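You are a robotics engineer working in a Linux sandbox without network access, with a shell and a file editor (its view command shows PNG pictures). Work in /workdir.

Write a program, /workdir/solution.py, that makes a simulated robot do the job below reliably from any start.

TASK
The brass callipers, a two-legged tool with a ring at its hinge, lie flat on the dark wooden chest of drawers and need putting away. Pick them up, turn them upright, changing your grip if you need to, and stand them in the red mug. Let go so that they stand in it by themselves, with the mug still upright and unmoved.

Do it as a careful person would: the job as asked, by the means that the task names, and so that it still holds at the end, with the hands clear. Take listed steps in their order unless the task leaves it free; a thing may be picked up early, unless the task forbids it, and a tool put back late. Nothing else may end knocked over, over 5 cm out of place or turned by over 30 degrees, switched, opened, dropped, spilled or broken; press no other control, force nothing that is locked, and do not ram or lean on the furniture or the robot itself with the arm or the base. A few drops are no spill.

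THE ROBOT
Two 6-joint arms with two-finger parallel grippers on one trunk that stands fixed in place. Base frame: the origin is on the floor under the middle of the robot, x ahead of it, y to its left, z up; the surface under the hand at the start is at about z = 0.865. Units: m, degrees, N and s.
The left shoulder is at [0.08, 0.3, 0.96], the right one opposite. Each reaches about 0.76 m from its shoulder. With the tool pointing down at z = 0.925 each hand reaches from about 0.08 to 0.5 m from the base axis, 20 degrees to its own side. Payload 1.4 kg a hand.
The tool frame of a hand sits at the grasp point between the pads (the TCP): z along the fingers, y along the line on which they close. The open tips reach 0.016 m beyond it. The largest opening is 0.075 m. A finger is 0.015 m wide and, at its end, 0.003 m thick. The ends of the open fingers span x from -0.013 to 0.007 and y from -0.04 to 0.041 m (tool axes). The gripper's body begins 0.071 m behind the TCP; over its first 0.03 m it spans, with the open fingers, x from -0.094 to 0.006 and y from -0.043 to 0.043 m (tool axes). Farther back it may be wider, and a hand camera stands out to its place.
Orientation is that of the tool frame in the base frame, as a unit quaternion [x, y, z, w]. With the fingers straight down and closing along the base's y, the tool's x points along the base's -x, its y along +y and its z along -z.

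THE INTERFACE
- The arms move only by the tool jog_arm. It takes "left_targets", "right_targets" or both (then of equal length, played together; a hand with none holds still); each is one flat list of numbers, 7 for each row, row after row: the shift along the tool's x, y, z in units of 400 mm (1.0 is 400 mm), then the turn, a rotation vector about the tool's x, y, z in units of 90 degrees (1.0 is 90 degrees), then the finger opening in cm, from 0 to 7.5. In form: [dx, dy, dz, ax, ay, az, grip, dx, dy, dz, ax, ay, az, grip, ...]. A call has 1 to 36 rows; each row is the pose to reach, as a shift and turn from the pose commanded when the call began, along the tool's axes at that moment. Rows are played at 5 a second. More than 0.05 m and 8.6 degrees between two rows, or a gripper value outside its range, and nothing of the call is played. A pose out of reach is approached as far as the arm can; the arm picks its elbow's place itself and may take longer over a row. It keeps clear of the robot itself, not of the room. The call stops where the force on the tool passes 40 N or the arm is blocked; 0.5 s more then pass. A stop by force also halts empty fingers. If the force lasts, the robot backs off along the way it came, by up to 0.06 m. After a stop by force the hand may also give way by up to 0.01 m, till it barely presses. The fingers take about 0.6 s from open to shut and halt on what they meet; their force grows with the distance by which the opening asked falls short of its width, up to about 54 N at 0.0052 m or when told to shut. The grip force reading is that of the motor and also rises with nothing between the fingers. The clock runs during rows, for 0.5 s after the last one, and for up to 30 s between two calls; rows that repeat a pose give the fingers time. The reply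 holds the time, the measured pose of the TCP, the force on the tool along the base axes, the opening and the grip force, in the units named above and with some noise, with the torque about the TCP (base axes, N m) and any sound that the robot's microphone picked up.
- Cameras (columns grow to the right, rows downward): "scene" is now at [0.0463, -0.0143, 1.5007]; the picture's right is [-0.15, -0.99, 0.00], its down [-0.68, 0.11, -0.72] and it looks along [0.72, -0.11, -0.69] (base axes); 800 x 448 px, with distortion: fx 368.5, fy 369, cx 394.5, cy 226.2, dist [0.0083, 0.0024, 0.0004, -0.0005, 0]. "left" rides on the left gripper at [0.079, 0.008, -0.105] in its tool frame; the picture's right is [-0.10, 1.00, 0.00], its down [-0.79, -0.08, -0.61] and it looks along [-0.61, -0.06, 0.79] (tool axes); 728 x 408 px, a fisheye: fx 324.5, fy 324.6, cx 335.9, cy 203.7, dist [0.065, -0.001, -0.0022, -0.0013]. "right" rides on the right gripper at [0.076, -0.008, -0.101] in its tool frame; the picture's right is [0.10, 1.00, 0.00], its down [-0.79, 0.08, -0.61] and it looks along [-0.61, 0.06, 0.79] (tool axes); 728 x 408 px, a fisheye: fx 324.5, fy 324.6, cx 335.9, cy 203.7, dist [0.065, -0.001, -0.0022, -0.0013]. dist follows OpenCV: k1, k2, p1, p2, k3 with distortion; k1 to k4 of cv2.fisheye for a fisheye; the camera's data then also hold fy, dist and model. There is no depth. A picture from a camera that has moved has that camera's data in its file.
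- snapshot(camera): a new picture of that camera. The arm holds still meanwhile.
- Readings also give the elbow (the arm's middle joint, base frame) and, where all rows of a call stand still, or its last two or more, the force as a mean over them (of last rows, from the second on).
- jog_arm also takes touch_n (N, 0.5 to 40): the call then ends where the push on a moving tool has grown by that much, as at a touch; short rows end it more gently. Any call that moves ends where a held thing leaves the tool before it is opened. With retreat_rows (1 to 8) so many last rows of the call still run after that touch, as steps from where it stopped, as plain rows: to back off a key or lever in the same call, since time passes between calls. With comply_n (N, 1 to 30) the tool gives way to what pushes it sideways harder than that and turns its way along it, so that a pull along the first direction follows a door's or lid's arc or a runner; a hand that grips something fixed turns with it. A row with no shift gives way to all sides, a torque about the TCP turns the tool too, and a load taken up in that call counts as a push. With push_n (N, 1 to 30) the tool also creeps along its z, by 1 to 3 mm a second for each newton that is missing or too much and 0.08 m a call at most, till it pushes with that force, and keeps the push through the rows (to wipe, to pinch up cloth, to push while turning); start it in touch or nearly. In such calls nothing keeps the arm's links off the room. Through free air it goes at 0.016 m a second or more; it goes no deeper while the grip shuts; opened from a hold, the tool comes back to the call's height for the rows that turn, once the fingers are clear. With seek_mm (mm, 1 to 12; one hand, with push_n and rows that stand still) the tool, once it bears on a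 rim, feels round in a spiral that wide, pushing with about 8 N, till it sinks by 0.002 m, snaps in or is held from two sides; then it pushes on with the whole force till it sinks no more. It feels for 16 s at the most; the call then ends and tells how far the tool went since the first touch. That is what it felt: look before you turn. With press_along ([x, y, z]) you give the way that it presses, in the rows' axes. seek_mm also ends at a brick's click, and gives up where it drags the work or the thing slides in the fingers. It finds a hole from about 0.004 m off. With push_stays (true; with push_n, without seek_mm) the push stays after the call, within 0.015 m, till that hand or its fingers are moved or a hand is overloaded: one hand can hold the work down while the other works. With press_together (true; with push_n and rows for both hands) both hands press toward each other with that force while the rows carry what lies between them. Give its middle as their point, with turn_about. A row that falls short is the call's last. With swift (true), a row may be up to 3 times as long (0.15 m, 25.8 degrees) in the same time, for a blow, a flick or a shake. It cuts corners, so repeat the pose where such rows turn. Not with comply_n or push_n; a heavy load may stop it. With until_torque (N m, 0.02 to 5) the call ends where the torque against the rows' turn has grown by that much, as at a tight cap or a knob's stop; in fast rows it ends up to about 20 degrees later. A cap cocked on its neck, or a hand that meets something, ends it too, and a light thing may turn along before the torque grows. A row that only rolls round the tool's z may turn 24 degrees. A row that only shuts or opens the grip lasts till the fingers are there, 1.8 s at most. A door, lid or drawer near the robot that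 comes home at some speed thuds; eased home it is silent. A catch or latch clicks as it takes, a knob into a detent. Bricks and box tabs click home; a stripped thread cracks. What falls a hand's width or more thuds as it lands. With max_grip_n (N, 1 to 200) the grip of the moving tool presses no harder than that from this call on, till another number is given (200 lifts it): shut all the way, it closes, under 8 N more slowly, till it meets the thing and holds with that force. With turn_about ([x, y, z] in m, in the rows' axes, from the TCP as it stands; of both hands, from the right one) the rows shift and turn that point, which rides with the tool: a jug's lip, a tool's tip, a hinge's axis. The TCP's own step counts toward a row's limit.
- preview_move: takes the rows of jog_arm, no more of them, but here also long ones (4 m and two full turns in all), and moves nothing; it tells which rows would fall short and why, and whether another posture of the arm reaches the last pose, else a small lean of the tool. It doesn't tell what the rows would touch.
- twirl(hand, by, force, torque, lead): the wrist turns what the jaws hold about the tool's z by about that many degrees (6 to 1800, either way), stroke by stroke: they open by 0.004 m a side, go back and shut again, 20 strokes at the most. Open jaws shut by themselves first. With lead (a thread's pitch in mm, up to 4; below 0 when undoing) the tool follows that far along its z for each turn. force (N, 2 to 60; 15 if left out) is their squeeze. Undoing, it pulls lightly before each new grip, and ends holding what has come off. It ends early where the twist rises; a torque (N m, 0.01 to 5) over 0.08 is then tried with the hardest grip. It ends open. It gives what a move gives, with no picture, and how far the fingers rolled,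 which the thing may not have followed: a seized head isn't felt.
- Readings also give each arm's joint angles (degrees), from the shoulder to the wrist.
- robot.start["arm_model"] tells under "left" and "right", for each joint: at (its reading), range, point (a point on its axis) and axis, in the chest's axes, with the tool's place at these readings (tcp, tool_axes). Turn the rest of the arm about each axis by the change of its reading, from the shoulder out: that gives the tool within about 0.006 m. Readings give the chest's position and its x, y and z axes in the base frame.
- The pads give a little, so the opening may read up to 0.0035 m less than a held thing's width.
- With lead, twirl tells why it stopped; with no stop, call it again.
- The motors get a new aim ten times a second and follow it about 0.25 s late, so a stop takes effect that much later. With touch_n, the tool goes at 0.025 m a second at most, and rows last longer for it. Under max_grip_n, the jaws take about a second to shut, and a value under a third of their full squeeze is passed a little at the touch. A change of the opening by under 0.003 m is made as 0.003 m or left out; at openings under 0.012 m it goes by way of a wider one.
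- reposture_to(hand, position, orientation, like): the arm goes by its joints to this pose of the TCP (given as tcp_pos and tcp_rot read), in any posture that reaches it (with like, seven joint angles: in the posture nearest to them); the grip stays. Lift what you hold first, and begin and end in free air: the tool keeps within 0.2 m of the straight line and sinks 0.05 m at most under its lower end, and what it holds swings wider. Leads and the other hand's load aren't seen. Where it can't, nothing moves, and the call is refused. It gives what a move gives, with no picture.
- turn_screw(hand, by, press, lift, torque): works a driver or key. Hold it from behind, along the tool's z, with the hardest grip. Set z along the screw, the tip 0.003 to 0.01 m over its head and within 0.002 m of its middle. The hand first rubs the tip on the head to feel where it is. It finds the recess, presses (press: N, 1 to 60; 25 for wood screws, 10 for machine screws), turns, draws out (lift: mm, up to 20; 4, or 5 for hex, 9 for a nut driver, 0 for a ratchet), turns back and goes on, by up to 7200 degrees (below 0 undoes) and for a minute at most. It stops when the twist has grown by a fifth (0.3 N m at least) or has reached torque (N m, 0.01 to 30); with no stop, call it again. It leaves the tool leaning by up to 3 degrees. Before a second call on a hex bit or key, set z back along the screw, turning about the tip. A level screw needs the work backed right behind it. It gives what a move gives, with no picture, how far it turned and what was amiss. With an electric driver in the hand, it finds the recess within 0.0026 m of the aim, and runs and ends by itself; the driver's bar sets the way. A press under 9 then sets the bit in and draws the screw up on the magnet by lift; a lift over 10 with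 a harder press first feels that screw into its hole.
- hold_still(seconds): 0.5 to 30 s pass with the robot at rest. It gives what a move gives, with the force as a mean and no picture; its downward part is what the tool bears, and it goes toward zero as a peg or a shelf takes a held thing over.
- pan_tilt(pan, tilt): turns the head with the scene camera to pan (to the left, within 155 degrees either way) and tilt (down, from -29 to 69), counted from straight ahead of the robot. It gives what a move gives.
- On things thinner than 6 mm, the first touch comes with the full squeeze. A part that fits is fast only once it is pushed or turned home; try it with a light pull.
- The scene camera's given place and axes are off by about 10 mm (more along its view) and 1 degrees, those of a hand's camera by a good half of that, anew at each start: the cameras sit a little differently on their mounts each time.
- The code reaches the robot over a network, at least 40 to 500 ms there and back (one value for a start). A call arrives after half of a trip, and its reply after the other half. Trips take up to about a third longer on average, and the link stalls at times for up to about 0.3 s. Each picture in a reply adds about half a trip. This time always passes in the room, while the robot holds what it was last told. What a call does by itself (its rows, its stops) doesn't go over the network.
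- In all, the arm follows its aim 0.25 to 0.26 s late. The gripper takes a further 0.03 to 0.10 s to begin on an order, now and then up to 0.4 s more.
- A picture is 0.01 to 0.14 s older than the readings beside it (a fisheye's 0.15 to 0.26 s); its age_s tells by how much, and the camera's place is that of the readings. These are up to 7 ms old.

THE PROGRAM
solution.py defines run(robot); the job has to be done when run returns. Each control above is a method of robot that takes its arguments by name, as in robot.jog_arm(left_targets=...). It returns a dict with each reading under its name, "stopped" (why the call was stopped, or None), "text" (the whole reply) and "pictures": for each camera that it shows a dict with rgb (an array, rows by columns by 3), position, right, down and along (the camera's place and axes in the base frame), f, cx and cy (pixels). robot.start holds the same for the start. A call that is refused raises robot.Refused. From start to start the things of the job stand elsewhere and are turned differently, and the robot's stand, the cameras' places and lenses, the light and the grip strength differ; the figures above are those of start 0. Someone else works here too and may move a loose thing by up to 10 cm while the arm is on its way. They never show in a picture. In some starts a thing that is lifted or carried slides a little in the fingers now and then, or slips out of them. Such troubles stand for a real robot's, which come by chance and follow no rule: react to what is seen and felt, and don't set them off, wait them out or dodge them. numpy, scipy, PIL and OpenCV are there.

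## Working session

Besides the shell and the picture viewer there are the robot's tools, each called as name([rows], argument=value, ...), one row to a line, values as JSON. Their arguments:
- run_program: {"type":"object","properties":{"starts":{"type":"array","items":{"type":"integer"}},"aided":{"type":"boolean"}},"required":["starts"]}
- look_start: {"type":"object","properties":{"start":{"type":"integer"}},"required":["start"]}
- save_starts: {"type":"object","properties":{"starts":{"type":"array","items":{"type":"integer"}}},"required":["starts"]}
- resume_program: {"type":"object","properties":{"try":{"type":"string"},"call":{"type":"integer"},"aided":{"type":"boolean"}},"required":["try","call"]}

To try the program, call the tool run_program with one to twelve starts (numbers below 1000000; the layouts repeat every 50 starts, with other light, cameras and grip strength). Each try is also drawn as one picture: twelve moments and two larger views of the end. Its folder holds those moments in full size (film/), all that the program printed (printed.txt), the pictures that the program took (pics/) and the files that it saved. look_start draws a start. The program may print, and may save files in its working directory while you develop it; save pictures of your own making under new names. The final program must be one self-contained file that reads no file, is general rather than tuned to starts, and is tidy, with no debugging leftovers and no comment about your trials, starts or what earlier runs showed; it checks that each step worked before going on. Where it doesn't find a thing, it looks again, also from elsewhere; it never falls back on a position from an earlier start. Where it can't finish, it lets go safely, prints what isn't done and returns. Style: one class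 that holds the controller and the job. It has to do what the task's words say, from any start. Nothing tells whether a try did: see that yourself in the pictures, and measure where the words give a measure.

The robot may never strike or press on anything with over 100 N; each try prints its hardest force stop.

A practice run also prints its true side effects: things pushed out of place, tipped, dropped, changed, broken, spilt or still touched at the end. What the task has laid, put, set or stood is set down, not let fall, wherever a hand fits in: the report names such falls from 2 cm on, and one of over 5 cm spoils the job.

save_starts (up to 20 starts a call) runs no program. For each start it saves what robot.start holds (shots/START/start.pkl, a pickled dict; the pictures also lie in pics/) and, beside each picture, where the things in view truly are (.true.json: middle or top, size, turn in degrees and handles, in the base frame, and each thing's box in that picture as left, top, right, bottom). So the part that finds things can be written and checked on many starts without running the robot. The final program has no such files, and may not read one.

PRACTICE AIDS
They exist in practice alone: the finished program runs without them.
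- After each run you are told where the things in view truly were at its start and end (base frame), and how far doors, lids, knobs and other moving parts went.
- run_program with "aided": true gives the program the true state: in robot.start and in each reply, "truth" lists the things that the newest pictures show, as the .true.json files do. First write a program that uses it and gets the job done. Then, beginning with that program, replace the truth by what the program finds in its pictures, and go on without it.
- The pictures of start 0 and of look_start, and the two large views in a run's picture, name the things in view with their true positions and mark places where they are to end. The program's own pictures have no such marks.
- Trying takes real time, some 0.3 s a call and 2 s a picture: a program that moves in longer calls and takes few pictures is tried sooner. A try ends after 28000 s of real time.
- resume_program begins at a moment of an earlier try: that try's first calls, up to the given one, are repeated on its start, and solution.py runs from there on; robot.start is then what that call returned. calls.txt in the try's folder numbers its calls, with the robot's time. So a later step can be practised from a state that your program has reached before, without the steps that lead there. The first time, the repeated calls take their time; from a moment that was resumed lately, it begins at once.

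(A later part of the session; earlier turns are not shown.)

```bash
cd /workdir; sed -n 520,990p dev/src/b_job.py; cat dev/src/c_dev.py; cat dev/build.sh
```

```text
        free = (self.on_map(self.clutter, points) - balls[:, 3]).min(-1)
        inside = points[..., 0].min(-1) - self.edge
        balance = np.minimum(goals[:, 0], (goals + turn('z', yaws) @ BALANCE)[:, 0]) - self.edge
        good = (free > 0.006) & (inside > -0.025) & (balance > 0.045)
        goals, yaws = goals[good], yaws[good]
        costs = (short_of(0.02, free[good]) / 0.015 + short_of(0.01, inside[good]) / 0.03
                 + np.linalg.norm(goals - hinge, axis=1) / 0.2 + abs(yaws - yaw) / 90)
        taking, nearing = [], []
        for hand, (most, cost) in carriers.items():
            out = (goals - SHOULDER[hand]) * [1, 1, 0]
            reach, askew = np.linalg.norm(out, axis=1), abs(wrap(yaws - heading(out)))
            near = reach < 0.55
            tilts = np.full(len(goals), np.inf)
            tilts[near] = self.hinge_tilt(hand, goals[near], yaws[near], most, spare=0.02)
            taking.append(costs + cost + short_of(tilts, BEST_TILT) / 5 + (askew / 70) ** 2)
            nearing.append(costs + cost + short_of(reach, 0.46) / 0.02 + askew / 15)
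        for totals in (taking, nearing):
            total, best = np.min(totals, 0), np.unique(np.argsort(totals)[:, :400])
            best = best[np.isfinite(total[best])]
            yield goals[best], yaws[best], total[best]

    def plan_slide(self, carriers, hinge, yaw, like=None):
        """A grip and a way over the top toward where a carrier can take the hinge."""
        grips = [grip for grip in self.sliding_grips(hinge, yaw)
                 if like is None or (grip.hand, grip.facing) == (like.hand, like.facing)]
        for goals, yaws, costs in self.slide_goals(carriers, hinge, yaw):
            plans = []
            for grip, pull in product(grips, FIRST_PULLS) if len(goals) else []:
                hinges, headings = self.slide_ways(hinge, yaw, goals, yaws, grip, pull)
                total = costs + self.slide_costs(hinges, headings, grip)
                total += self.misgivings(grip) + abs(pull[1]) / 0.04
                best = total.argmin()
                plans.append((total[best], grip, hinges[best], headings[best]))
            plan = min(plans, key=lambda plan: plan[0], default=(np.inf,))
            if np.isfinite(plan[0]):
                self.log('plan', plan[0], (plan[1].hand, plan[1].spot.place, plan[1].facing, plan[1].tilt), plan[2][[0, 3, -1], :2], plan[3][[0, -1]], 'edge', self.edge)  # DEV
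                return plan[1:]
        raise Setback('no way to bring the callipers within reach')

    def sliding_grips(self, hinge, yaw):
        """The grips with which the callipers can be slid from where they lie."""
        for hand, facing, spot in product(SIDE, (0, 180), (*LEG_SPOTS, HINGE)):
            grips = [Grip(hand, spot, facing, tilt) for tilt in range(6, spot.steepest + 1, 4)]
            yield from [grip for grip in grips if self.grip_fits(hinge, yaw, grip, 0.006)][:3:2]

    def misgivings(self, grip):
        """A cost for each time that a grip like this one has failed."""
        return sum(0.7 + 0.7 * (grip.spot is other.spot) for other in self.failed_grips
                   if (other.hand, other.facing) == (grip.hand, grip.facing))

    @staticmethod
    def slide_ways(hinge, yaw, goals, yaws, grip, pull):
        """Poses of the callipers on ways that begin with a straight pull, back or aside."""
        back = turn('z', yaw + grip.facing) @ pull
        part = np.r_[np.zeros(3), np.linspace(0, 1, 13)]
        pulled = np.r_[0, 1 / 3, 2 / 3, np.ones(13)][:, None]
        hinges = hinge + pulled * back + part[:, None] * (goals - hinge - back)[:, None]
        return hinges, yaw + part * (yaws - yaw)[:, None]

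    def slide_costs(self, hinges, yaws, grip):
        """What speaks against each way of sliding; infinite for one that cannot be gone."""
        pos, rot = grip_pose(hinges, yaws, grip)
        balls = hand_balls(grip.spot.opening)
        axes = turn('z', yaws)
        fingertips = carry(balls[:2, :3], pos, rot)
        points = np.concatenate([carry(CALLIPERS_BALLS[:, :3], hinges, axes), fingertips], -2)
        free = self.on_map(self.clutter, points) - np.r_[CALLIPERS_BALLS[:, 3], balls[:2, 3]]
        hand_room, own_room = self.room(pos, rot, balls), self.room(hinges, axes, CALLIPERS_BALLS)
        room = np.minimum(hand_room, own_room)
        crowding = short_of(np.minimum(free[:, :1], 0.016), free).max((1, 2))
        nearness = short_of(np.minimum(room[:, :1], 0.03), room).max(1)
        overhang = short_of(self.edge + 0.015, fingertips[..., 0]).max((1, 2))
        balance = (hinges + axes @ BALANCE)[..., 0] - self.edge
        margin = self.margin(grip.hand, pos, rot).min(1)
        possible = ((margin > 3) & (crowding < 0.018) & (overhang < 0.03)
                    & (hand_room.min(1) > 0.005)
                    & (own_room.min(1) > np.minimum(own_room[:, 0] - 0.003, 0.005))
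                    & (balance.min(1) >= np.minimum(balance[:, 0], 0.04)))
        cost = (crowding / 0.008 + nearness / 0.012 + overhang / 0.015 + grip.tilt / 30
                + short_of(0.025, room[:, 0]) / 0.01 + 0.3 * (grip.hand == 'left')
                + short_of(7, margin) / 5 + self.on_map(self.pale, points).mean((1, 2)))
        return np.where(possible, cost, np.inf)

    # --------------------------------------------------------------------------------- handling

    def station(self, grip, middle, way):
        """A pose from which the hand's camera shows all that lies round a place, best facing so."""
        outward = heading(middle - SHOULDER[grip.hand])
        balls = hand_balls(grip.spot.opening)
        stations = []
        for part, height, tilt in product((0, 0.3, 0.6, 1), (0.16, 0.19, 0.22), range(4, 47, 6)):
            facing = way + part * wrap(outward - way)
            rot = orient(facing, tilt)
            back = 0.125 + height * np.tan(np.radians(tilt + 4))
            pos = middle - back * turn('z', facing)[:, 0] + height * UP - rot @ HAND_EYE
            if self.margin(grip.hand, pos, rot) > 5:
                flaws = 0.01 * part + 0.05 * height + 0.0002 * abs(tilt - BEST_TILT)
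                stations.append((min(self.berth, self.room(pos, rot, balls)) - flaws, (pos, rot)))
        if not stations:
            raise Setback('no place from which the hand can look at the callipers')
        return max(stations, key=lambda station: station[0])[1]

    def approach(self, grip, hinge, yaw):
        """Bring the open hand to where its camera shows all of the callipers, and look.

        Gives their place and axes, and how far that is from where the head saw them.
        """
        hand, middle = grip.hand, hinge + turn('z', yaw) @ BALANCE
        self.opening[hand] = grip.spot.opening
        station = self.station(grip, middle, yaw + grip.facing)
        expected = hinge
        for _ in range(2):
            self.travel(hand, station)
            self.settle(hand, 0.006, 1)
            if self.mug_has_moved(*self.look('scene')):
                raise Setback('the mug has been moved')
            place, axes = self.inspect(hand, hinge, yaw)
            offset = (place + axes @ BALANCE - middle) * [1, 1, 0]
            self.log('agree', offset, wrap(heading(axes[:, 0]) - yaw))  # DEV
            if abs(wrap(heading(axes[:, 0]) - yaw)) > 10:
                break
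            if np.linalg.norm((place - expected)[:2]) < 0.016:
                self.shift_scene(offset)
                return place, axes, offset
            self.park(hand)
            again = self.find_lying(*self.look('scene'))
            if again is None or np.linalg.norm(again[0] - hinge) > 0.005:
                break
            expected = place
        raise Setback('the callipers have been moved')

    def touch_down(self, hand, first, highest=0.0):
        """Go down by first, then in short steps till the tool rests lightly on something.

        Above the height highest, only a clear push counts as resting.
        """
        self.shift(hand, -first * UP, step=0.008)
        for _ in range(15):
            height = self.pose(hand)[0][2]
            self.shift(hand, -0.004 * UP, rest=1)
            lag = self.lag(hand)[2]
            if height - self.pose(hand)[0][2] < 0.0012 and (height < highest or lag > 0.008):
                self.shift(hand, max(0.004, lag - 0.005) * UP)
                return
        raise Setback('nothing was met on the way down')

    def come_down(self, grip, place, axes):
        """Set the open fingers on the top astride the spot; gives the callipers' pose there."""
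        hand = grip.hand
        shown, height = (0.05, 0.017) if grip.spot is HINGE else (LEG_LENGTH, 0.022)
        local_pos, local_rot = grip_pose(-grip.spot.place, 0, grip, height)
        for _ in range(3):
            level = turn('z', heading(axes[:, 0]))
            spot = place + level @ grip.spot.place
            askew = rotation(np.clip(rotation_vector(axes @ level.T), -3, 3)) @ level
            if self.margin(hand, spot + askew @ local_pos, askew @ local_rot) > 2:
                level = askew
            self.travel(hand, (spot + level @ local_pos, level @ local_rot))
            self.settle(hand)
            place, axes = self.follow(hand, spot - axes @ grip.spot.place, axes, shown)
            pos = self.pose(hand)[0]
            miss = place + axes @ grip.spot.place + level @ local_pos - pos
            self.shift(hand, miss * [1, 1, 0], exact=False)
            contact = pos[2] - height + max(miss[2], 0)
            self.log('contact expected', contact)  # DEV
            self.touch_down(hand, self.aim[hand][0][2] - contact - 0.004)
            if grip.spot is not HINGE:
                return place, axes
            pos, rot = self.pose(hand)
            place[2] = (pos + rot @ PINCH)[2] + 0.005
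            place, axes = self.follow(hand, place, axes, shown)
            miss = (place - 0.005 * axes[:, 2] - pos) @ rot - PINCH
            self.log('miss', miss)  # DEV
            if abs(miss[0]) < 0.004 and abs(miss[1]) < 0.006:
                return place, axes
            self.rise(hand, 0.02)
        raise Setback('the fingers did not come to the hinge')

    def close_on(self, grip, force):
        self.set_opening(grip.hand, 0, max_grip_n=force)
        if not grip.spot.widths[0] < self.gap(grip.hand) < grip.spot.widths[1]:
            raise Setback('the fingers did not close on the callipers')

    def let_go(self, hand, opening):
        """Open on the top without pressing on it, and rise clear of the callipers."""
        self.shift(hand, 0.7 * self.lag(hand))
        self.set_opening(hand, opening)
        self.rise(hand, 0.03)

    def slide(self, carriers, hinge, yaw):
        """Draw the callipers over the top to where their hinge can be taken from above."""
        grip, hinges, yaws = self.plan_slide(carriers, hinge, yaw)
        self.failed_grips.append(grip)
        place, axes, offset = self.approach(grip, hinge, yaw)
        hinges = hinges + offset
        if np.linalg.norm(offset) > 0.007:
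            grip, hinges, yaws = self.plan_slide(carriers, hinge + offset, yaw, grip)
            self.opening[grip.hand] = grip.spot.opening
        self.come_down(grip, place, axes)
        try:
            self.close_on(grip, 30)
            pos, rot = grip_pose(hinges, yaws, grip)
            start, tool = self.aim[grip.hand]
            fade = np.linspace(1, 0, len(pos))[:, None]
            pos += (start - pos[0]) * np.c_[fade, fade, np.ones_like(fade)]
            self.move(grip.hand, list(zip(pos, rot @ rot[0].T @ tool))[1:], step=0.015, swing=5)
            self.steer(grip.hand, np.r_[pos[-1, :2], self.pose(grip.hand)[0][2]])
            self.check_hold(grip.hand)
        finally:
            self.let_go(grip.hand, grip.spot.opening - 0.006)
        self.failed_grips.clear()
        self.failed_takes = 0

    def take(self, hand, hinge, yaw, tilt):
        """Take the callipers by the hinge and lift them off the top."""
        grip = Grip(hand, HINGE, 0, tilt)
        self.failed_takes += 1
        place, axes, _ = self.approach(grip, hinge, yaw)
        most, _ = self.carriers().get(hand, (0, 0))
        tilt = self.hinge_tilt(hand, place, heading(axes[:, 0]), most, spare=0, room=0.005)
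        if not np.isfinite(tilt):
            raise Setback('the hinge is out of reach')
        place, axes = self.come_down(grip._replace(tilt=tilt), place, axes)
        self.hold = Hold(hand, self.pose(hand), as_load(self.pose(hand), place, axes))
        self.close_on(grip, 200)
        self.failed_takes = 0
        self.rise(hand, 0.05)

    def lay_back(self):
        """End a carry that went wrong: what is still held goes back to where it was taken."""
        hand, (pos, rot), load = self.hold
        if self.gap(hand) > EMPTY and self.pose(hand)[0][2] > pos[2] + 0.01:
            self.park(OTHER[hand])
            self.draw_out(hand, load)
            self.travel(hand, (pos + 0.03 * UP, rot), load, exact=False)
            if np.linalg.norm(self.pose(hand)[0] - pos) > 0.055:
                raise Setback('the callipers could not be brought back')
            self.touch_down(hand, 0.02, pos[2] + 0.004)
        self.let_go(hand, HINGE.opening)
        self.hold = None

    def draw_out(self, hand, load):
        """Lift the held callipers well above the rim if they hang in the mug or near it."""
        pos, rot = self.pose(hand)
        tips = pos + rot @ (load[0] + load[1] @ TIPS) - self.mug - MUG_HEIGHT * UP
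        hanging = (rot @ load[1])[2, 0] > 0.7
        if hanging and np.linalg.norm(tips[:2]) < 0.15 and tips[2] < HOVER - 0.01:
            self.shift(hand, (HOVER - tips[2]) * UP, step=0.01, exact=False)

    def check_hold(self, hand):
        if self.gap(hand) < EMPTY:
            raise Setback('the callipers slipped out of the fingers')

    def check_load(self, hand, load):
        """The same load, unless the hand's own camera shows that it has slipped."""
        self.check_hold(hand)
        view, maps = self.look(hand)
        pos, rot = self.pose(hand)
        hinge, axes = pos + rot @ load[0], rot @ load[1]
        place, found, share = find_gripped(view, maps['brass'], hinge, axes)
        self.log('gripped', (place - hinge) @ rot, rotation_vector(rot.T @ found @ load[1].T), share)  # DEV
        self.keep('fit', (hand, view['pos'], view['rot'], place, found, None))  # DEV
        slipped = (np.linalg.norm(place - hinge) > 0.007
                   or found[:, 0] @ axes[:, 0] < np.cos(np.radians(7)))
        return as_load((pos, rot), place, found) if slipped and share > 0.22 else load

    def watch_posts(self, hand):
        """Two lists of poses from which the free hand sees the mug from different sides."""
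        balls = hand_balls(0.075)
        pos, rot = self.aim[OTHER[hand]]
        forearm = np.linspace(pos + rot @ WRIST, self.readings[OTHER[hand] + '_elbow'], 8)
        other = np.vstack([carry_balls(balls, pos, rot), np.c_[forearm, np.full(8, 0.05)]])
        other = np.vstack([other - [0, 0, down, 0] for down in (0, 0.07, 0.14)])
        behind = heading(rot[:, 2])
        posts = {}
        for aside, tilt, distance in product(range(40, 121, 5), (33, 22, 42),
                                             (0.33, 0.37, 0.29, 0.42)):
            way = behind - SIDE[hand] * aside
            pos, rot = self.mug_post(way, tilt, distance)
            centres = carry(balls[:, :3], pos, rot)[:, None]
            apart = np.linalg.norm(centres - other[:, :3], axis=-1) - other[:, 3] - balls[:, 3:]
            if (abs(way) < 85 and self.margin(hand, pos, rot) > 8 and apart.min() > 0.055
                    and self.room(pos, rot, balls) > 0.04):
                posts.setdefault((aside, tilt), (pos, rot))
        if not posts:
            raise Setback('no place from which the free hand can watch')
        first = min(posts)[0]
        self.log('posts', [sorted(posts, key=lambda key: abs(key[0] - aside))[:3] for aside in (first + 45, first)])  # DEV
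        return [[posts[key] for key in sorted(posts, key=lambda key: abs(key[0] - aside))[:4]]
                for aside in (first + 45, first)]

    def watch(self, hand, posts, tips, axes):
        """Sight the tips from the first of these posts that serves, and keep that one first."""
        for _ in posts:
            self.travel(hand, posts[0], exact=False)
            sighting = self.sight_tips(hand, tips, axes)
            if sighting:
                return sighting
            posts.append(posts.pop(0))
        return None

    def sight_tips(self, camera, tips, axes):
        """Where a camera shows the tips against the mug, with rows that weigh that; or None."""
        sight = self.look_at_mug(camera)
        if sight is None:
            return None
        view, maps = sight
        place, found, share = find_held(view, maps['brass'], tips, axes)
        self.log('held', camera, place - tips, rotation_vector(found @ axes.T), share)  # DEV
        self.keep('fit', (camera, view['pos'], view['rot'], place - found @ TIPS, found, self.mug))  # DEV
        if share < 0.4:
            return None
        ray = unit(place - view['pos'])
        across = unit(np.cross(ray, found[:, 0]))
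        if camera == 'scene':
            return place, np.array([across / 0.004])
        blur = np.interp(share, (0.4, 0.65), (3, 1))
        height_blur = np.interp(abs(ray @ axes[:, 1]), (0.8, 0.92), (0.003, 0.01))
        return place, np.array([across / 0.001, np.cross(ray, across) / height_blur]) / blur

    def turn_upright(self, hand, load):
        """Raise the hinge till the legs hang down, still over the free place where they lay."""
        pos, rot = self.aim[hand]
        axes = turn('z', heading(rot @ load[1][:, 0])) @ turn('y', BEST_TILT - 90)
        pose = np.r_[pos[:2], TOP + 0.19], axes @ load[1].T
        if self.margin(hand, *pose) > 4 and self.room(pose[0], axes, CALLIPERS_BALLS) > 0.03:
            self.travel(hand, pose, load)

    def hover(self, hand, load):
        """Hold the callipers upright over the mug; gives the other hand's places to watch from."""
        pose = self.standing_pose(hand, load, SPARES)
        if pose is None:
            raise Setback('the mug is out of reach')
        self.park(OTHER[hand])
        self.travel(hand, (pose[0] + HOVER * UP, pose[1]), load)
        self.opening[OTHER[hand]] = 0.075
        return self.watch_posts(OTHER[hand])

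    def line_up(self, hand, load):
        """Bring the tips close over the mug's mouth; gives the tool's place with them in it."""
        sides, mug = self.hover(hand, load), self.mug
        error = np.zeros(3)
        for _ in range(8):
            felt = self.check_load(hand, load)
            pos, rot = self.pose(hand)
            axes = rot @ load[1]
            tips = pos + rot @ load[0] + axes @ TIPS
            sightings = [self.sight_tips('scene', tips + error, axes)]
            if felt is not load or np.linalg.norm(self.mug - mug) > 0.015:
                self.draw_out(hand, load)
                load, sides, mug = felt, self.hover(hand, felt), self.mug
                continue
            sightings += [self.watch(OTHER[hand], posts, tips + error, axes) for posts in sides]
            sides.reverse()
            sightings = [sighting for sighting in sightings if sighting]
            if len(sightings) < 2:
                break
            error = blend([(tips, np.eye(3) / 0.014), *sightings]) - tips
            miss = tips + error - self.entry(axes)
            self.log('aim', miss @ turn('z', heading(axes[:, 1]) - 90), 'error', error, 'lean', axes[:, 0])  # DEV
            self.keep('aim', (tips + error - self.mug, axes))  # DEV
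            if np.linalg.norm(miss[:2]) < 0.005 and miss[2] < 0.05:
                return pos - miss, load
            self.steer(hand, pos - miss + (0.036 + self.lag(hand)[2]) * UP, 0.0012)
        raise Setback('the tips could not be brought over the mug')

    def lower(self, hand, mouth, depth, stride):
        """Lower the tips to a depth under the mouth; tells whether they got there freely."""
        for _ in range(10):
            height = self.pose(hand)[0][2]
            left = height - mouth[2] + depth
            if left < 0.004:
                return True
            self.steer(hand, np.r_[mouth[:2], height - min(stride, left)], 0.002)
            self.check_hold(hand)
            if self.lag(hand)[2] > HELD_UP:
                break
        return False

    def sees_legs_inside(self, hand, axes):
        """Whether the free hand's camera shows that both legs have gone into the mouth."""
        for post in self.watch_posts(hand)[1][:2]:
            self.travel(hand, post, exact=False)
            sight = self.look_at_mug(hand)
            if sight and legs_in_mouth(*sight, self.mug, axes):
                return True
            self.log('TROUBLE legs not seen inside')  # DEV
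        return False

    def release(self, hand):
        """Open and draw the hand back from the standing callipers."""
        self.set_opening(hand, 0.05, max_grip_n=200)
        self.hold = None
        back = unit(self.aim[hand][1][:, 2] * [1, 1, 0])
        self.shift(hand, 0.015 * UP - 0.08 * back, step=0.015, exact=False)

    def stand(self):
        """Turn the callipers upright, lower them to the mug's floor and leave them there.

        A tip that lands on the rim holds the tool up or turns the callipers in the fingers.
        """
        hand = self.hold.hand
        load = self.check_load(hand, self.hold.load)
        self.turn_upright(hand, load)
        for _ in range(3):
            mouth, load = self.line_up(hand, self.check_load(hand, load))
            if (self.lower(hand, mouth, 0.03, 0.012) and self.check_load(hand, load) is load
                    and self.sees_legs_inside(OTHER[hand], self.pose(hand)[1] @ load[1])
                    and self.lower(hand, mouth, MUG_DEPTH - 0.016, 0.026)):
                self.touch_down(hand, 0.004, mouth[2] - MUG_DEPTH + 0.01)
                self.log('floor', self.pose(hand)[0][2] - mouth[2] + MUG_DEPTH)  # DEV
                self.release(hand)
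                return
            self.log('TROUBLE not in')  # DEV
            self.draw_out(hand, load)
        raise Setback('the callipers did not go into the mug')

    def attempt(self):
        """Look, then do the next thing that is needed; tells whether the job is done."""
        if self.hold:
            self.lay_back()
        lying = self.survey()
        if lying is None:
            return True
        if self.to_gauge:
            self.gauge(self.to_gauge.pop(0))
            return False
        hinge, yaw = lying
        carriers, spare = self.carriers(), 0.005 + 0.01 * self.failed_takes
        tilts = {hand: float(self.hinge_tilt(hand, hinge, yaw, most, spare))
                 for hand, (most, _) in carriers.items()}
        hand = min(tilts, key=lambda hand: tilts[hand] / 5 + carriers[hand][1])
        if np.isfinite(tilts[hand]):
            self.take(hand, hinge, yaw, tilts[hand])
            self.stand()
        else:
            self.slide(carriers, hinge, yaw)
        return False

    def wind_up(self):
        """Put down what is still held and take both hands away."""
        with suppress(Setback, self.robot.Refused):
            if self.hold:
                self.lay_back()
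        with suppress(Setback, self.robot.Refused):
            if self.hold:
                self.let_go(self.hold.hand, HINGE.opening)
            for hand in SIDE:
                self.park(hand)

    def run(self):
        for _ in range(ATTEMPTS):
            try:
                if self.attempt():
                    print('The callipers stand in the mug.')
                    return
            except (Setback, self.robot.Refused) as setback:
                print('Setback:', setback)
                self.log('SETBACK', setback)  # DEV
        self.wind_up()
        print('Not done: the callipers were not seen standing in the mug.')


def run(robot):
    CallipersJob(robot).run()


# ======== development harness
import pickle, traceback, time
_LOG = open('log.txt', 'w'); _KEEP = []
def _fmt(x):
    if isinstance(x, np.ndarray):
        return str(np.round(x * 1000, 1).tolist()) + 'mm' if abs(x).max() < 0.1 else str(np.round(x, 4 if abs(x).max() < 1.6 else 1).tolist())
    if isinstance(x, (float, np.floating)): return '%.3f' % x
    if isinstance(x, (list, tuple)): return '(' + ', '.join(_fmt(y) for y in x) + ')'
    return str(x)
def _log(*a): _LOG.write(' '.join(_fmt(x) for x in a) + '\n'); _LOG.flush()
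CallipersJob.log = staticmethod(_log)
CallipersJob.keep = staticmethod(lambda tag, data: _KEEP.append((tag, data)))
class _Proxy:
    def __init__(s, robot): s.r = robot; s.start = robot.start; s.n = 0; s.last = robot.start; s.Refused = robot.Refused; s.job = None
    def __getattr__(s, name):
        def call(**kw):
            r = getattr(s.r, name)(**kw); s.n += 1
            if name == 'snapshot':
                _KEEP.append(('snap', dict(n=s.n, camera=kw['camera'], picture=r['pictures'][kw['camera']], truth=r.get('truth'), state={k: v for k, v in s.last.items() if k not in ('pictures', 'text', 'truth')})))
                t = {x['name']: x for x in r.get('truth') or []}; c = t.get('brass map callipers'); m = t.get('red mug')
                _log('#%d snap' % s.n, kw['camera'], c and '%s y%d t%d' % (c['centre'], c['yaw'], c['tilt']), m and str(m['top'][:2]))
            else:
                s.last = r
                if name != 'jog_arm': _log('#%d' % s.n, name, kw)
            return r
        return call
_move = CallipersJob.move
def _logged_move(self, hand, path, *a, **kw):
    try: _move(self, hand, path, *a, **kw)
    finally:
        r = self.readings; p, R = self.pose(hand); g, G = path[-1]
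        extra = [l for l in r['text'].split('\n') if not l.startswith(('time', 'left_', 'right_', 'chest', 'head', 'truth')) and 'joints allow' not in l]
        _log('#%d' % self.robot.n, 't%.0f' % r['time'], hand[0], 'at %d %d %.1f' % tuple(p * 1000), 'lag %.0f %.0f %.0f' % tuple((p - g) * 1000), 'r%.1f' % np.linalg.norm(rotation_vector(R @ G.T)), 'g%.1f' % (1000 * self.gap(hand)), str(extra)[:200] if extra else '')
CallipersJob.move = _logged_move
def run(robot):
    t0 = time.process_time()
    try: CallipersJob(_Proxy(robot)).run()
    except Exception: _log(traceback.format_exc()); print(traceback.format_exc()[-600:])
    finally:
        _log('cpu', time.process_time() - t0); pickle.dump(_KEEP, open('keep.pkl', 'wb'))
#!/bin/bash
cd /workdir
if [ "$1" = final ]; then cat dev/src/a_head.py dev/src/b_job.py | grep -v '# DEV$' > solution.py
else cat dev/src/a_head.py dev/src/b_job.py dev/src/c_dev.py > solution.py; fi
python3 -m py_compile solution.py && wc -l solution.py
```

```bash
cd /workdir; ls runs | tail -20; cat dev/brief.sh; cat dev/sim2.sh; wc -l dev/sim.py; cat runs/036_start34/log.txt | cut -c1-200 | head -170
```

```text
032_start466
032_start474
032_start475
032_start479
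032_start514
033_start557
033_start568
034_start30
034_start31
034_start32
034_start33
034_start34
034_start35
034_start36
034_start37
034_start38
034_start39
036_start184
036_start34
036_start84
#!/bin/bash
for d in /workdir/runs/$1*; do echo "== ${d##*/}"; awk '/^SETBACK|^TROUBLE|Error/{print substr($0,1,100)} /^plan/{printf "plan%s%s ",$2,$3} /^miss/{printf "m%s%s ",$2,$3} /^aim/{printf "a%s%s%s ",$2,$3,$4} /^floor/{printf "fl%s ",$2} /^standing/{if($2>0.25)printf "st%s ",$2} END{print ""}' $d/log.txt; done
#!/bin/bash
cd /workdir; python3 dev/sim.py $1 "range($2,$3,2)" > /tmp/a.txt 2>&1 & python3 dev/sim.py $1 "range($2+1,$3,2)" > /tmp/b.txt 2>&1; wait; cat /tmp/a.txt /tmp/b.txt > /tmp/sim_$1.txt
103 dev/sim.py
#1 t2 l at 395 300 928.9 lag -2 -0 -6 r1.0 g75.0 
#2 t3 l at 253 360 991.2 lag 3 1 1 r0.7 g75.0 
#3 t5 r at 397 -305 928.4 lag -2 -1 -7 r0.9 g75.0 
#4 t6 r at 249 -359 992.8 lag -1 0 3 r0.5 g75.0 
#5 pan_tilt {'pan': 0, 'tilt': 55}
#6 snap scene None None
edge 0.344 shelf [0.474, 0.238]
mug 0.810 [0.3965, -0.0001, 0.865] [-1.6, 9.9, 0.0]mm (0.618, 1.000)
standing 0.376 0.258
lying 0.450 [0.5943, -0.0657, 0.8699] -0.032 0.918
#7 t14 l at 247 132 1099.2 lag -2 2 -1 r0.4 g75.0 
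#8 snap scene None None
mug 0.810 [0.3963, -0.0001, 0.865] [0.1, 30.7, 0.0]mm (0.602, 1.000)
#9 snap left None None
mug 0.890 [0.4092, 0.0078, 0.8754] [-2.4, 0.2, 0.0] (0.642, 1.000)
droop left 0 1.230 2.926
mug 0.890 [0.4037, 0.0126, 0.8693] [-1.1901, 1.5566, -0.0] (0.642, 1.000)
droop left 1.795 -0.536 1.219
gauged left 1.844 margin 17.518 [0.2495, 0.131, 1.0999]
#10 t16 l at 250 359 992.7 lag 1 -1 3 r0.4 g75.0 
#11 snap scene None None
edge 0.344 shelf [0.474, 0.238]
mug 0.800 [0.3964, -0.0002, 0.865] [3.8, 17.7, 0.0]mm (0.601, 1.000)
standing 0.384 0.253
lying 0.450 [0.5942, -0.0659, 0.8699] -0.076 0.918
#12 t22 r at 247 -129 1098.0 lag -2 2 -2 r0.4 g75.0 
#13 snap scene None None
mug 0.810 [0.3964, -0.0001, 0.865] [1.0, 7.7, 0.0]mm (0.611, 1.000)
#14 snap right None None
mug 0.560 [0.4343, 0.0368, 0.9344] [6.1, -8.9, 0.0] (0.628, 1.000)
droop right 0 10.620 16.674
mug 0.890 [0.4039, 0.0091, 0.8833] [-2.2, 0.3, 0.0] (0.618, 1.000)
droop right 12.638 -1.661 4.936
gauged right 13.176 margin 17.499 [0.2494, -0.1312, 1.0999]
#15 t25 r at 249 -360 991.6 lag -0 -1 2 r1.2 g75.0 
#16 snap scene None None
edge 0.344 shelf [0.474, 0.238]
mug 0.800 [0.3964, -0.0001, 0.865] [14.5, 23.3, 0.0]mm (0.610, 1.000)
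standing 0.362 0.256
lying 0.450 [0.5947, -0.0658, 0.87] 0.021 0.917
plan 0.893 (right, [-75.0, -17.5, 0.0]mm, 0, 6) [[0.5947, -0.0658], [0.5947, -0.0658], [0.5647, -0.1258]] [0.0, -10.0] edge 0.344
#17 t38 r at 502 -68 932.1 lag 4 -3 1 r0.7 g33.8 
#18 snap scene None None
mug 0.810 [0.3965, -0.0001, 0.865] [23.0, 14.0, 0.0]mm (0.622, 1.000)
#19 snap right None None
mount [-1.9, 3.9, -1.5]mm
SETBACK the callipers are not where they were seen
#20 t42 r at 245 -361 990.9 lag -5 -2 1 r1.2 g33.8 
#21 snap scene None None
edge 0.344 shelf [0.474, 0.238]
mug 0.800 [0.3964, -0.0001, 0.865] [-2.8, 35.0, 0.0]mm (0.605, 1.000)
standing 0.384 0.264
lying 0.460 [0.5941, -0.0658, 0.8699] -0.016 0.915
plan 1.663 (right, [-90.0, -20.0, 0.0]mm, 0, 6) [[0.5941, -0.0658], [0.5941, -0.0658], [0.5641, -0.1258]] [-0.0, -10.0] edge 0.344
#22 t56 r at 500 -66 933.5 lag 3 -1 3 r1.0 g33.8 
#23 snap scene None None
mug 0.810 [0.3965, -0.0001, 0.865] [3.4, 8.7, 0.0]mm (0.620, 1.000)
#24 snap right None None
SETBACK the callipers are not where they were seen
#25 t60 r at 246 -361 991.5 lag -4 -1 2 r1.4 g33.8 
#26 snap scene None None
edge 0.344 shelf [0.474, 0.238]
mug 0.800 [0.3964, -0.0001, 0.865] [10.0, 20.3, 0.0]mm (0.607, 1.000)
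standing 0.391 0.258
lying 0.450 [0.5943, -0.0658, 0.8699] -0.088 0.918
plan 2.441 (right, [0.0, 0.0, 0.0]mm, 0, 18) [[0.5943, -0.0658], [0.5943, -0.0658], [0.5643, -0.1258]] [-87.7, -87.7]mm edge 0.344
#27 t74 r at 501 -67 931.7 lag 3 -2 1 r1.0 g46.0 
#28 snap scene None None
mug 0.810 [0.3964, -0.0001, 0.865] [7.7, 11.5, 0.0]mm (0.613, 1.000)
#29 snap right None None
SETBACK the callipers are not where they were seen
#30 t78 r at 247 -362 993.7 lag -2 -2 4 r1.0 g46.0 
#31 snap scene None None
edge 0.344 shelf [0.474, 0.238]
mug 0.810 [0.3963, -0.0001, 0.865] [11.2, 27.5, 0.0]mm (0.606, 1.000)
standing 0.385 0.262
lying 0.460 [0.5946, -0.0659, 0.8699] -0.074 0.922
plan 3.131 (left, [-90.0, -20.0, 0.0]mm, 0, 42) [[0.5946, -0.0659], [0.5946, -0.0659], [0.5646, -0.1259]] [-0.1, -10.1] edge 0.344
#32 t93 l at 337 -64 1044.9 lag -1 2 1 r0.5 g34.5 
#33 snap scene None None
mug 0.570 [0.3965, -0.0015, 0.865] [94.6, -9.0, -0.0]mm (0.268, 0.122)
#34 snap left None None
mount [10.4, 9.7, -4.7]mm
inspect 0.540 [0.6135, -0.0782, 0.8744] [-1.0, -0.4, 2.5] 0.963
agree [17.6, -11.0, 0.0]mm 2.519
#35 t97 l at 249 361 989.0 lag -0 1 -1 r0.6 g34.5 
#36 snap scene None None
lying 0.460 [0.5943, -0.0659, 0.8699] -0.076 0.916
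#37 t101 l at 337 -64 1045.3 lag -1 1 1 r0.5 g34.5 
#38 snap scene None None
mug 0.540 [0.3966, -0.0023, 0.865] [0.1028, -0.0059, -0.0] (0.256, 0.098)
#39 snap left None None
inspect 0.570 [0.6115, -0.0779, 0.8744] [-1.5, -0.5, 2.5] 0.968
agree [15.3, -9.0, 0.0]mm 2.548
SETBACK no way to bring the callipers within reach
#40 t106 l at 250 360 989.7 lag 1 1 -0 r0.7 g34.5 
#41 snap scene None None
edge 0.359 shelf [0.489, 0.228]
mug 0.790 [0.4117, -0.009, 0.865] [17.3, 17.0, 0.0]mm (0.603, 1.000)
standing 0.372 0.256
lying 0.440 [0.6091, -0.0748, 0.87] -0.016 0.921
plan 3.901 (right, [-75.0, -17.5, 0.0]mm, 0, 6) [[0.6091, -0.0748], [0.6091, -0.0748], [0.5641, -0.1198]] [-15.7, -15.7]mm edge 0.359
#42 t117 r at 508 -75 941.5 lag 3 -0 1 r0.9 g33.8 
#43 snap scene None None
mug 0.800 [0.4118, -0.0091, 0.865] [-1.1, -0.7, 0.0]mm (0.622, 1.000)
#44 snap right None None
inspect 0.480 [0.6414, -0.0426, 0.8815] [1.3505, 0.646, -0.1875] 0.744
agree [33.0, 30.9, 0.0]mm -0.180
#45 t120 r at 250 -362 992.5 lag 1 -3 3 r0.6 g33.8 
#46 snap scene None None
lying 0.430 [0.6091, -0.075, 0.87] -0.184 0.918
#47 t125 r at 503 -77 937.4 lag -2 -3 -3 r0.3 g33.8 
#48 snap scene None None
mug 0.790 [0.4118, -0.0091, 0.865] [14.9, -3.1, 0.0]mm (0.614, 1.000)
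#49 snap right None None
inspect 0.500 [0.6373, -0.0438, 0.885] [0.2347, -0.3556, -0.6833] 0.807
agree [27.9, 31.1, 0.0]mm -0.684
plan 4.931 (right, [-90.0, -20.0, 0.0]mm, 0, 10) [[0.637, -0.0436], [0.637, -0.0436], [0.562, -0.1186]] [-15.7, -15.7]mm edge 0.387
#50 t130 r at 546 -63 924.5 lag 2 -0 8 r1.4 g33.8 
#51 t131 r at 544 -63 920.0 lag 3 -0 10 r1.9 g33.8 
#52 t132 r at 540 -65 909.0 lag -1 -2 2 r0.6 g33.8 
#53 t133 r at 542 -63 905.0 lag -1 -1 -9 r1.2 g33.8 
#54 snap right None None
follow 0.790 [0.6306, -0.0417, 0.8867] [-6.4, 2.3, 2.0]mm [0.3289, 0.5923, -0.188] 0.853
#55 t134 r at 539 -62 909.7 lag 1 -3 -4 r0.6 g33.8 
contact expected 0.898
#56 t135 r at 537 -63 902.2 lag -1 -4 1 r0.9 g33.8 
#57 t136 r at 536 -63 901.6 lag -2 -4 4 r0.6 g33.8 
#58 t137 r at 536 -63 901.3 lag -2 -4 8 r0.6 g33.8 
#59 t138 r at 536 -63 901.1 lag -2 -4 11 r0.5 g33.8 
#60 t139 r at 535 -64 901.1 lag -3 -5 5 r0.5 g33.8 
#61 t141 r at 539 -62 901.4 lag 0 -2 5 r0.5 g7.8 
#62 t145 r at 473 -133 899.8 lag 4 6 4 r1.3 g7.8 
#63 t146 r at 470 -138 899.6 lag 5 7 3 r1.0 g7.8 
#64 t146 r at 465 -139 898.1 lag -3 1 -0 r0.4 g7.8 
#65 t148 r at 464 -135 899.5 lag -4 4 1 r1.3 g27.6 
#66 t149 r at 465 -137 920.9 lag -3 2 -8 r1.0 g27.8 
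#67 t151 r at 251 -361 992.2 lag 2 -1 2 r0.6 g27.8 
#68 snap scene None None
edge 0.387 shelf [0.517, 0.26]
mug 0.800 [0.4396, 0.022, 0.865] [1.5, 21.7, 0.0]mm (0.606, 1.000)
standing 0.272 0.154
lying 0.480 [0.5692, -0.1091, 0.87] 1.335 0.976
#69 t158 r at 465 -112 943.0 lag 1 -1 3 r0.8 g45.8 
#70 snap scene None None
mug 0.800 [0.4397, 0.0221, 0.865] [26.3, -10.3, 0.0]mm (0.609, 1.000)
#71 snap right None None
inspect 0.450 [0.5343, -0.0606, 0.8766] [2.2, 1.6, 1.6] 0.918
agree [-33.0, 45.0, 0.0]mm 1.660
#72 t161 r at 250 -363 992.9 lag 1 -3 3 r0.4 g45.8 
#73 snap scene None None
lying 0.560 [0.5514, -0.0545, 0.87] 5.635 0.950
SETBACK the callipers have been moved
#74 snap scene None None
edge 0.388 shelf [0.518, 0.26]
mug 0.810 [0.4396, 0.0221, 0.865] [7.4, 20.8, 0.0]mm (0.612, 1.000)
standing 0.345 0.221
lying 0.570 [0.5512, -0.0544, 0.87] 5.660 0.943
#75 t169 r at 416 -69 1013.9 lag 0 -1 3 r0.8 g45.8 
#76 snap scene None None
mug 0.810 [0.4397, 0.0221, 0.865] [11.3, 5.1, 0.0]mm (0.610, 1.000)
#77 snap right None None
inspect 0.670 [0.5254, -0.0624, 0.8822] [0.4, 4.3, -2.5] 0.933
agree [-16.3, -7.6, 0.0]mm -2.466
#78 t172 r at 250 -362 991.1 lag 0 -2 1 r0.4 g45.8 
#79 snap scene None None
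lying 0.570 [0.5513, -0.0543, 0.87] 5.711 0.936
#80 t176 r at 416 -69 1013.4 lag -0 -1 3 r0.7 g45.8 
#81 snap scene None None
mug 0.820 [0.4397, 0.022, 0.865] [8.8, -10.9, 0.0]mm (0.609, 1.000)
```

```bash
cd /workdir; cat dev/sim.py; cat dev/armerr.py
```

```text
# kinematic dry run of the job's logic on made-up layouts (perfect arm and perception)
import os; os.environ['OMP_NUM_THREADS']=os.environ['OPENBLAS_NUM_THREADS']='1'
import sys,time,pickle,types,io,contextlib
exec(open('/workdir/dev/src/a_head.py').read()+open('/workdir/dev/src/b_job.py').read())
def elbow(hand,pos,rot):
    wrist=pos+rot@WRIST-SHOULDER[hand]; T=turn('z',heading(wrist)); z=(T.T@rot)[:,2]; pitch=np.arctan2(z[0],z[2])
    out=np.hypot(*wrist[:2])-0.02-0.074*np.sin(pitch); rise=wrist[2]-0.074*np.cos(pitch); u,l=0.264,0.2523
    c=np.clip((out**2+rise**2-u*u-l*l)/(2*u*l),-1,1); sh=np.arctan2(out,rise)-np.arctan2(l*np.sin(np.arccos(c)),u+l*c)
    return SHOULDER[hand]+T@[0.02+u*np.sin(sh),0,u*np.cos(sh)]
DROOP=dict(zip(('left','right'),map(float,os.environ.get('DROOP','0,0').split(','))))
class Fake:
    class Refused(Exception): pass
    def __init__(s,w):
        s.w=w; s.p={h:(np.array([0.306,0.3*k,0.885]),orient(0,0)) for h,k in SIDE.items()}; s.gap={h:0.075 for h in SIDE}; s.held=None; s.start=s.read(''); s.worst=1
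    def read(s,text):
        r={'stopped':None,'text':text,'head pan, tilt':(0,55)}
        for h in SIDE:
            p,R0=s.p[h]; R=droop_turn(h,p,R0,DROOP[h])@R0; p=p.copy(); p[2]+=max(0,TOP-(p+R@PINCH)[2])
            if s.held and s.held[0]==h:
                t=p+R@(s.held[1]+s.held[2]@TIPS)
                if (R@s.held[2])[2,0]>0.8 and np.linalg.norm(t[:2]-s.w['mug'][:2])<0.03: p[2]+=max(0,TOP+0.007-t[2])
            r[h+'_tcp_pos']=p; r[h+'_tcp_rot']=Rotation.from_matrix(R0).as_quat(); r[h+'_finger_gap']=s.gap[h]; r[h+'_elbow']=elbow(h,p,R0)
        return r
    def jog_arm(s,max_grip_n=None,**kw):
        (k,rows),=kw.items(); h=k.split('_')[0]; p0,R0=s.p[h]; text=''
        for row in np.reshape(rows,(-1,7)):
            p,R=p0+R0@row[:3]*0.4,R0@rotation(row[3:6]*90)
            if joint_margin(h,p,R)<-1: text='out of reach'
            s.p[h]=p,R
        r=s.read(text); p=r[h+'_tcp_pos']; w=s.w; R=droop_turn(h,p,R,DROOP[h])@R
        if row[6]==0 and not s.held:
            s.held=(h,(w['hinge']-p)@R,R.T@w['axes']); s.gap[h]=0.021 if np.linalg.norm((p+R@PINCH-w['hinge'])[:2])<0.012 else 0.008
        if s.held and s.held[0]==h:
            w['hinge'],w['axes']=p+R@s.held[1],R@s.held[2]
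            if row[6]>0: s.held=None
        if row[6]>0: s.gap[h]=row[6]/100
        return s.read(text)
    def pan_tilt(s,**k): return s.read('')
class Dry(CallipersJob):
    notes=[]
    def log(s,*a):
        if a[0]=='gauged' and a[4]<8: s.notes.append('gauge %s margin %.0f'%(a[1],a[4]))
        if a[0]=='posts': s.posts='%s/%s'%(a[1][1][0],a[1][0][0])
        if a[0]=='plan': s.notes.append('%s %s f%d t%d ->%s yaw %.0f (%.1f)'%(a[2][0][0],(a[2][1][:2]*1000).round().astype(int).tolist(),a[2][2],a[2][3],(a[3][-1]).round(2).tolist(),a[4][1],a[1]))
    def keep(s,*a): pass
    def seen_droop(s,hand,*a): return DROOP[hand]
    def seen(s,p): w=s.robot.w; return p+np.r_[w['e0']+w['eA']@(0.3*p[:2]+0.7*w['hinge'][:2]-[0.52,0]),0]+s.scene_shift
    def look(s,c): return None,{'white':None}
    def note_mug(s,*a):
        w=s.robot.w; s.mug=s.seen(w['mug']); ways=turn('z',w['handle']+np.array([-10,0,10]))[:,:2,0]
        s.columns=np.array([[*s.mug[:2],MUG_RADIUS,TOP+MUG_HEIGHT]]+[[*(s.mug[:2]+way*o),0.013,TOP+0.087] for way in ways for o in (0.05,0.065)]); return True
    def look_at_mug(s,c): s.note_mug(); return s.look(c)
    def stands_in_mug(s,*a): return s.robot.w['axes'][2,0]>0.8
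    def find_lying(s,*a,**k):
        w=s.robot.w; return None if s.stands_in_mug() else (s.seen(np.r_[w['hinge'][:2],LYING_HEIGHT]),heading(w['axes'][:,0]))
    def map_top(s,*a):
        w=s.robot.w; g=plane_grid(MAP_XS,MAP_YS,TOP); s.map_origin=g[0,0]+s.seen(w['hinge'])-w['hinge']; u,v=g[...,0]-w['cx'],g[...,1]-w['cy']
        t=((abs(u+0.08)<0.014)&(v<-0.105)&(v>-0.22))|(np.hypot(u+0.08,v+0.25)<0.05)|(np.hypot(u+0.09,v+0.4)<0.05)|(np.hypot(g[...,0]-w['mug'][0],g[...,1]-w['mug'][1])<0.04)|((u>0.055)&(v>-0.01))|(u>0.26)|(v>0.31)
        own=carry(CALLIPERS_BALLS[:,:3],w['hinge'],w['axes']); t&=(np.linalg.norm(g[...,None,:]-own,axis=-1)-CALLIPERS_BALLS[:,3]).min(-1)>0.018
        s.clutter=ndimage.distance_transform_edt(~t)*0.003; s.pale=0*s.clutter
    def inspect(s,*a): w=s.robot.w; return w['hinge'].copy(),w['axes']
    follow=inspect
    def check_load(s,hand,load): return load
    def sight_tips(s,camera,tips,axes): w=s.robot.w; return w['hinge']+w['axes']@TIPS+s.mug-w['mug'],np.eye(3)/0.001
    def hover(s,hand,load):
        r=CallipersJob.hover(s,hand,load)
        s.notes.append('%s lean %.0f grip %.0f posts %s'%(hand,np.degrees(np.arcsin((s.pose(hand)[1]@load[1])[2,2])),np.degrees(np.arcsin(load[1][2,0])),s.posts if r else 'NOWATCH')); return r
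    def turn_upright(s,hand,load):
        r=s.robot; w=r.w
        if w.get('slips'):
            w['slips']-=1; g=w['g']; h0=w['hinge'].copy(); y0=heading(w['axes'][:,0])
            for _ in range(200):
                yaw=y0+g.normal(0,18); hinge=np.r_[h0[:2],LYING_HEIGHT]+turn('z',y0+g.normal(0,18))[:,0]*g.uniform(0.03,0.14)
                pts=carry(CALLIPERS_BALLS[:,:3],hinge,turn('z',yaw)); hd=w['mug']+turn('z',w['handle'])[:,0]*0.065
                if (np.linalg.norm((pts-w['mug'])[:,:2],axis=1)-CALLIPERS_BALLS[:,3]).min()>0.04 and np.linalg.norm((pts-hd)[:,:2],axis=1).min()>0.015: break
            w['hinge'],w['axes']=hinge,turn('z',yaw); r.held=None; r.gap[hand]=0; s.readings=r.read('')
            s.notes.append('SLIP(%.2f,%.2f,%.0f)'%(*hinge[:2],yaw)); raise Setback('slip')
        CallipersJob.turn_upright(s,hand,load)
def world(seed,mode):
    g=np.random.default_rng(seed); cx,cy=g.choice([0.523,0.573,0.623]),g.choice([-0.02,-0.07,-0.12])
    while True:
        mug=np.array([cx+g.uniform(-0.175,-0.01),cy+g.uniform(0.076,0.246),TOP]); hinge=np.array([cx+0.0345,cy,LYING_HEIGHT]); yaw=0.; handle=g.uniform(0,360)
        d=turn('z',g.uniform(0,360))[:,0]*g.uniform(0.04,0.1)
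        if mode=='cal': hinge+=d; yaw=g.uniform(-20,20)
        if mode=='mug': mug+=d
        if mode=='drop': hinge[:2]=cx+g.uniform(-0.19,0.03),cy+g.uniform(-0.08,0.2); yaw=g.uniform(-180,180)
        pts=carry(CALLIPERS_BALLS[:,:3],hinge,turn('z',yaw)); hd=mug+turn('z',handle)[:,0]*0.065
        if (np.linalg.norm((pts-mug)[:,:2],axis=1)-CALLIPERS_BALLS[:,3]).min()>0.05 and np.linalg.norm((pts-hd)[:,:2],axis=1).min()>0.025 and mug[0]>cx-0.18 and mug[1]<cy+0.26 and pts[:,0].min()>cx-0.23 and not ((abs(pts[:,0]-cx+0.08)<0.025)&(pts[:,1]<cy-0.095)).any(): break
    if mode=='real':
        import json,glob
        t={x['name']:x for x in json.load(open(sorted(glob.glob('/workdir/shots/%d/pics/*scene*.true.json'%(seed%50)))[0]))['things']}
        c,m=t['brass map callipers'],t['red mug']; cx,cy=c['centre'][:2]; hinge=np.array([cx+0.0345,cy,LYING_HEIGHT]); yaw=0.; mug=np.r_[m['top'][:2],TOP]; handle=m['yaw']
    return dict(cx=cx,cy=cy,mug=mug,hinge=hinge,axes=turn('z',yaw),handle=handle,g=g,slips=2*(mode=='slip'),e0=g.normal(0,0.009,2),eA=g.normal(0,0.06,(2,2)))
if __name__=='__main__':
  mode=sys.argv[1]
  for seed in eval(sys.argv[2]):
    w=world(seed,mode); d='%d c(%.2f,%.2f) mug(%.2f,%.2f,%.0f) cal(%.2f,%.2f,%.0f)'%(seed,w['cx'],w['cy'],*w['mug'][:2],w['handle'],*w['hinge'][:2],heading(w['axes'][:,0]))
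    stands_in_mug=lambda *a: w['axes'][2,0]>0.8; legs_in_mouth=lambda *a: True
    front_edge=lambda v:j.seen(np.array([w['cx']-0.22,0,0]))[0]; shelf_corner=lambda *a:j.seen(np.array([w['cx']-0.09,w['cy']+0.305,0]))[:2]
    j=Dry(Fake(w)); j.notes=['']; o=io.StringIO(); t0=time.time()
    with contextlib.redirect_stdout(o): j.run()
    out=o.getvalue().strip().split('\n'); ok=out[-1].startswith('The callipers stand')
    print('ok  ' if ok and len(out)==1 else 'OK* ' if ok else 'FAIL',d,' | '.join(j.notes),sorted(set(x[9:] for x in out[:-1])) or '','%.0fs'%(time.time()-t0),flush=True)
import json,sys,glob,os,pickle
os.environ['OMP_NUM_THREADS']=os.environ['OPENBLAS_NUM_THREADS']='1'
exec(open('/workdir/dev/src/a_head.py').read())
def measure(s):
    st=pickle.load(open(f'shots/{s}/start.pkl','rb')); T={t['name']:t for c in ('scene','right') for t in json.load(open(f'shots/{s}/pics/000_{c}.true.json'))['things']}
    v=view_of(st['pictures']['right']); wood=wood_colour(v); maps=colour_maps(v,wood if wood is not None else (80.,45,15)); tcp=np.array(st['right_tcp_pos'])
    c=np.array(T['brass map callipers']['centre']); hinge=np.r_[c[0]+0.0345,c[1],0.87]
    tin=np.r_[c[0]-0.093,c[1]-0.4,TOP]; dus=np.r_[c[0]-0.093,c[1]-0.53,TOP]; mug=np.r_[T['red mug']['top'][:2] if 'red mug' in T else (0.5,0.3),TOP]
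    parts=[np.vstack([circle(tin+z*UP,0.045,'z') for z in (0,0.022)]), dus+np.array(list(product((-.03,.03),(-.045,.045),(0,.03))))]
    cal=[p+hinge for p in CALLIPERS]
    layers=[(maps['brass'],[p-tcp for p in parts]),(maps['brass'],[p-tcp for p in cal]),(maps['red'],[MUG_WALL[0]+mug-tcp])]
    R=rotation(np.stack(np.meshgrid(np.arange(-8,8.1,1.),np.arange(-18,18.1,1.),np.arange(-9,9.1,1.)),-1).reshape(-1,3)); sc=0
    for im,pp in layers:
        pts,nr=silhouette(v,pp,tcp,np.eye(3),9); px=project(v,carry(pts,tcp,R)); im=cv2.GaussianBlur(im,(0,0),2)
        w=3 if len(pp)>2 else 6
        sc=sc+np.nan_to_num(sample(im,px-(1 if w==3 else w)*nr,np.nan)-sample(im,px+w*2*nr,np.nan)).mean(1)
    p,r,sh=fit_outline(v,layers,tcp,R[sc.argmax()],[0.008]*3+[3,3,3],(12,10,7,5,3,2))
    return np.r_[-(p-tcp)*1000,-rotation_vector(r),sh]
if __name__=='__main__':
    from multiprocessing import Pool
    S=list(map(int,sys.argv[1:])) or sorted(map(int,os.listdir('shots')))
    A=np.array(Pool(2).map(measure,S)); np.set_printoptions(suppress=True,linewidth=150)
    pickle.dump((S,A),open('/tmp/armerr.pkl','wb'))
    ok=(A[:,6:]>0.3).sum(1)>=2; print(ok.sum(),'of',len(S),'mean',A[ok].mean(0).round(1),'std',A[ok].std(0).round(1))
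    n=np.linalg.norm(A[:,3:6],axis=1); print('pct',np.percentile(n[ok],[10,50,90,97]).round(1))
    for i in np.argsort(-n)[:20]: print(S[i],ok[i],n[i].round(1),A[i].round(1))
```

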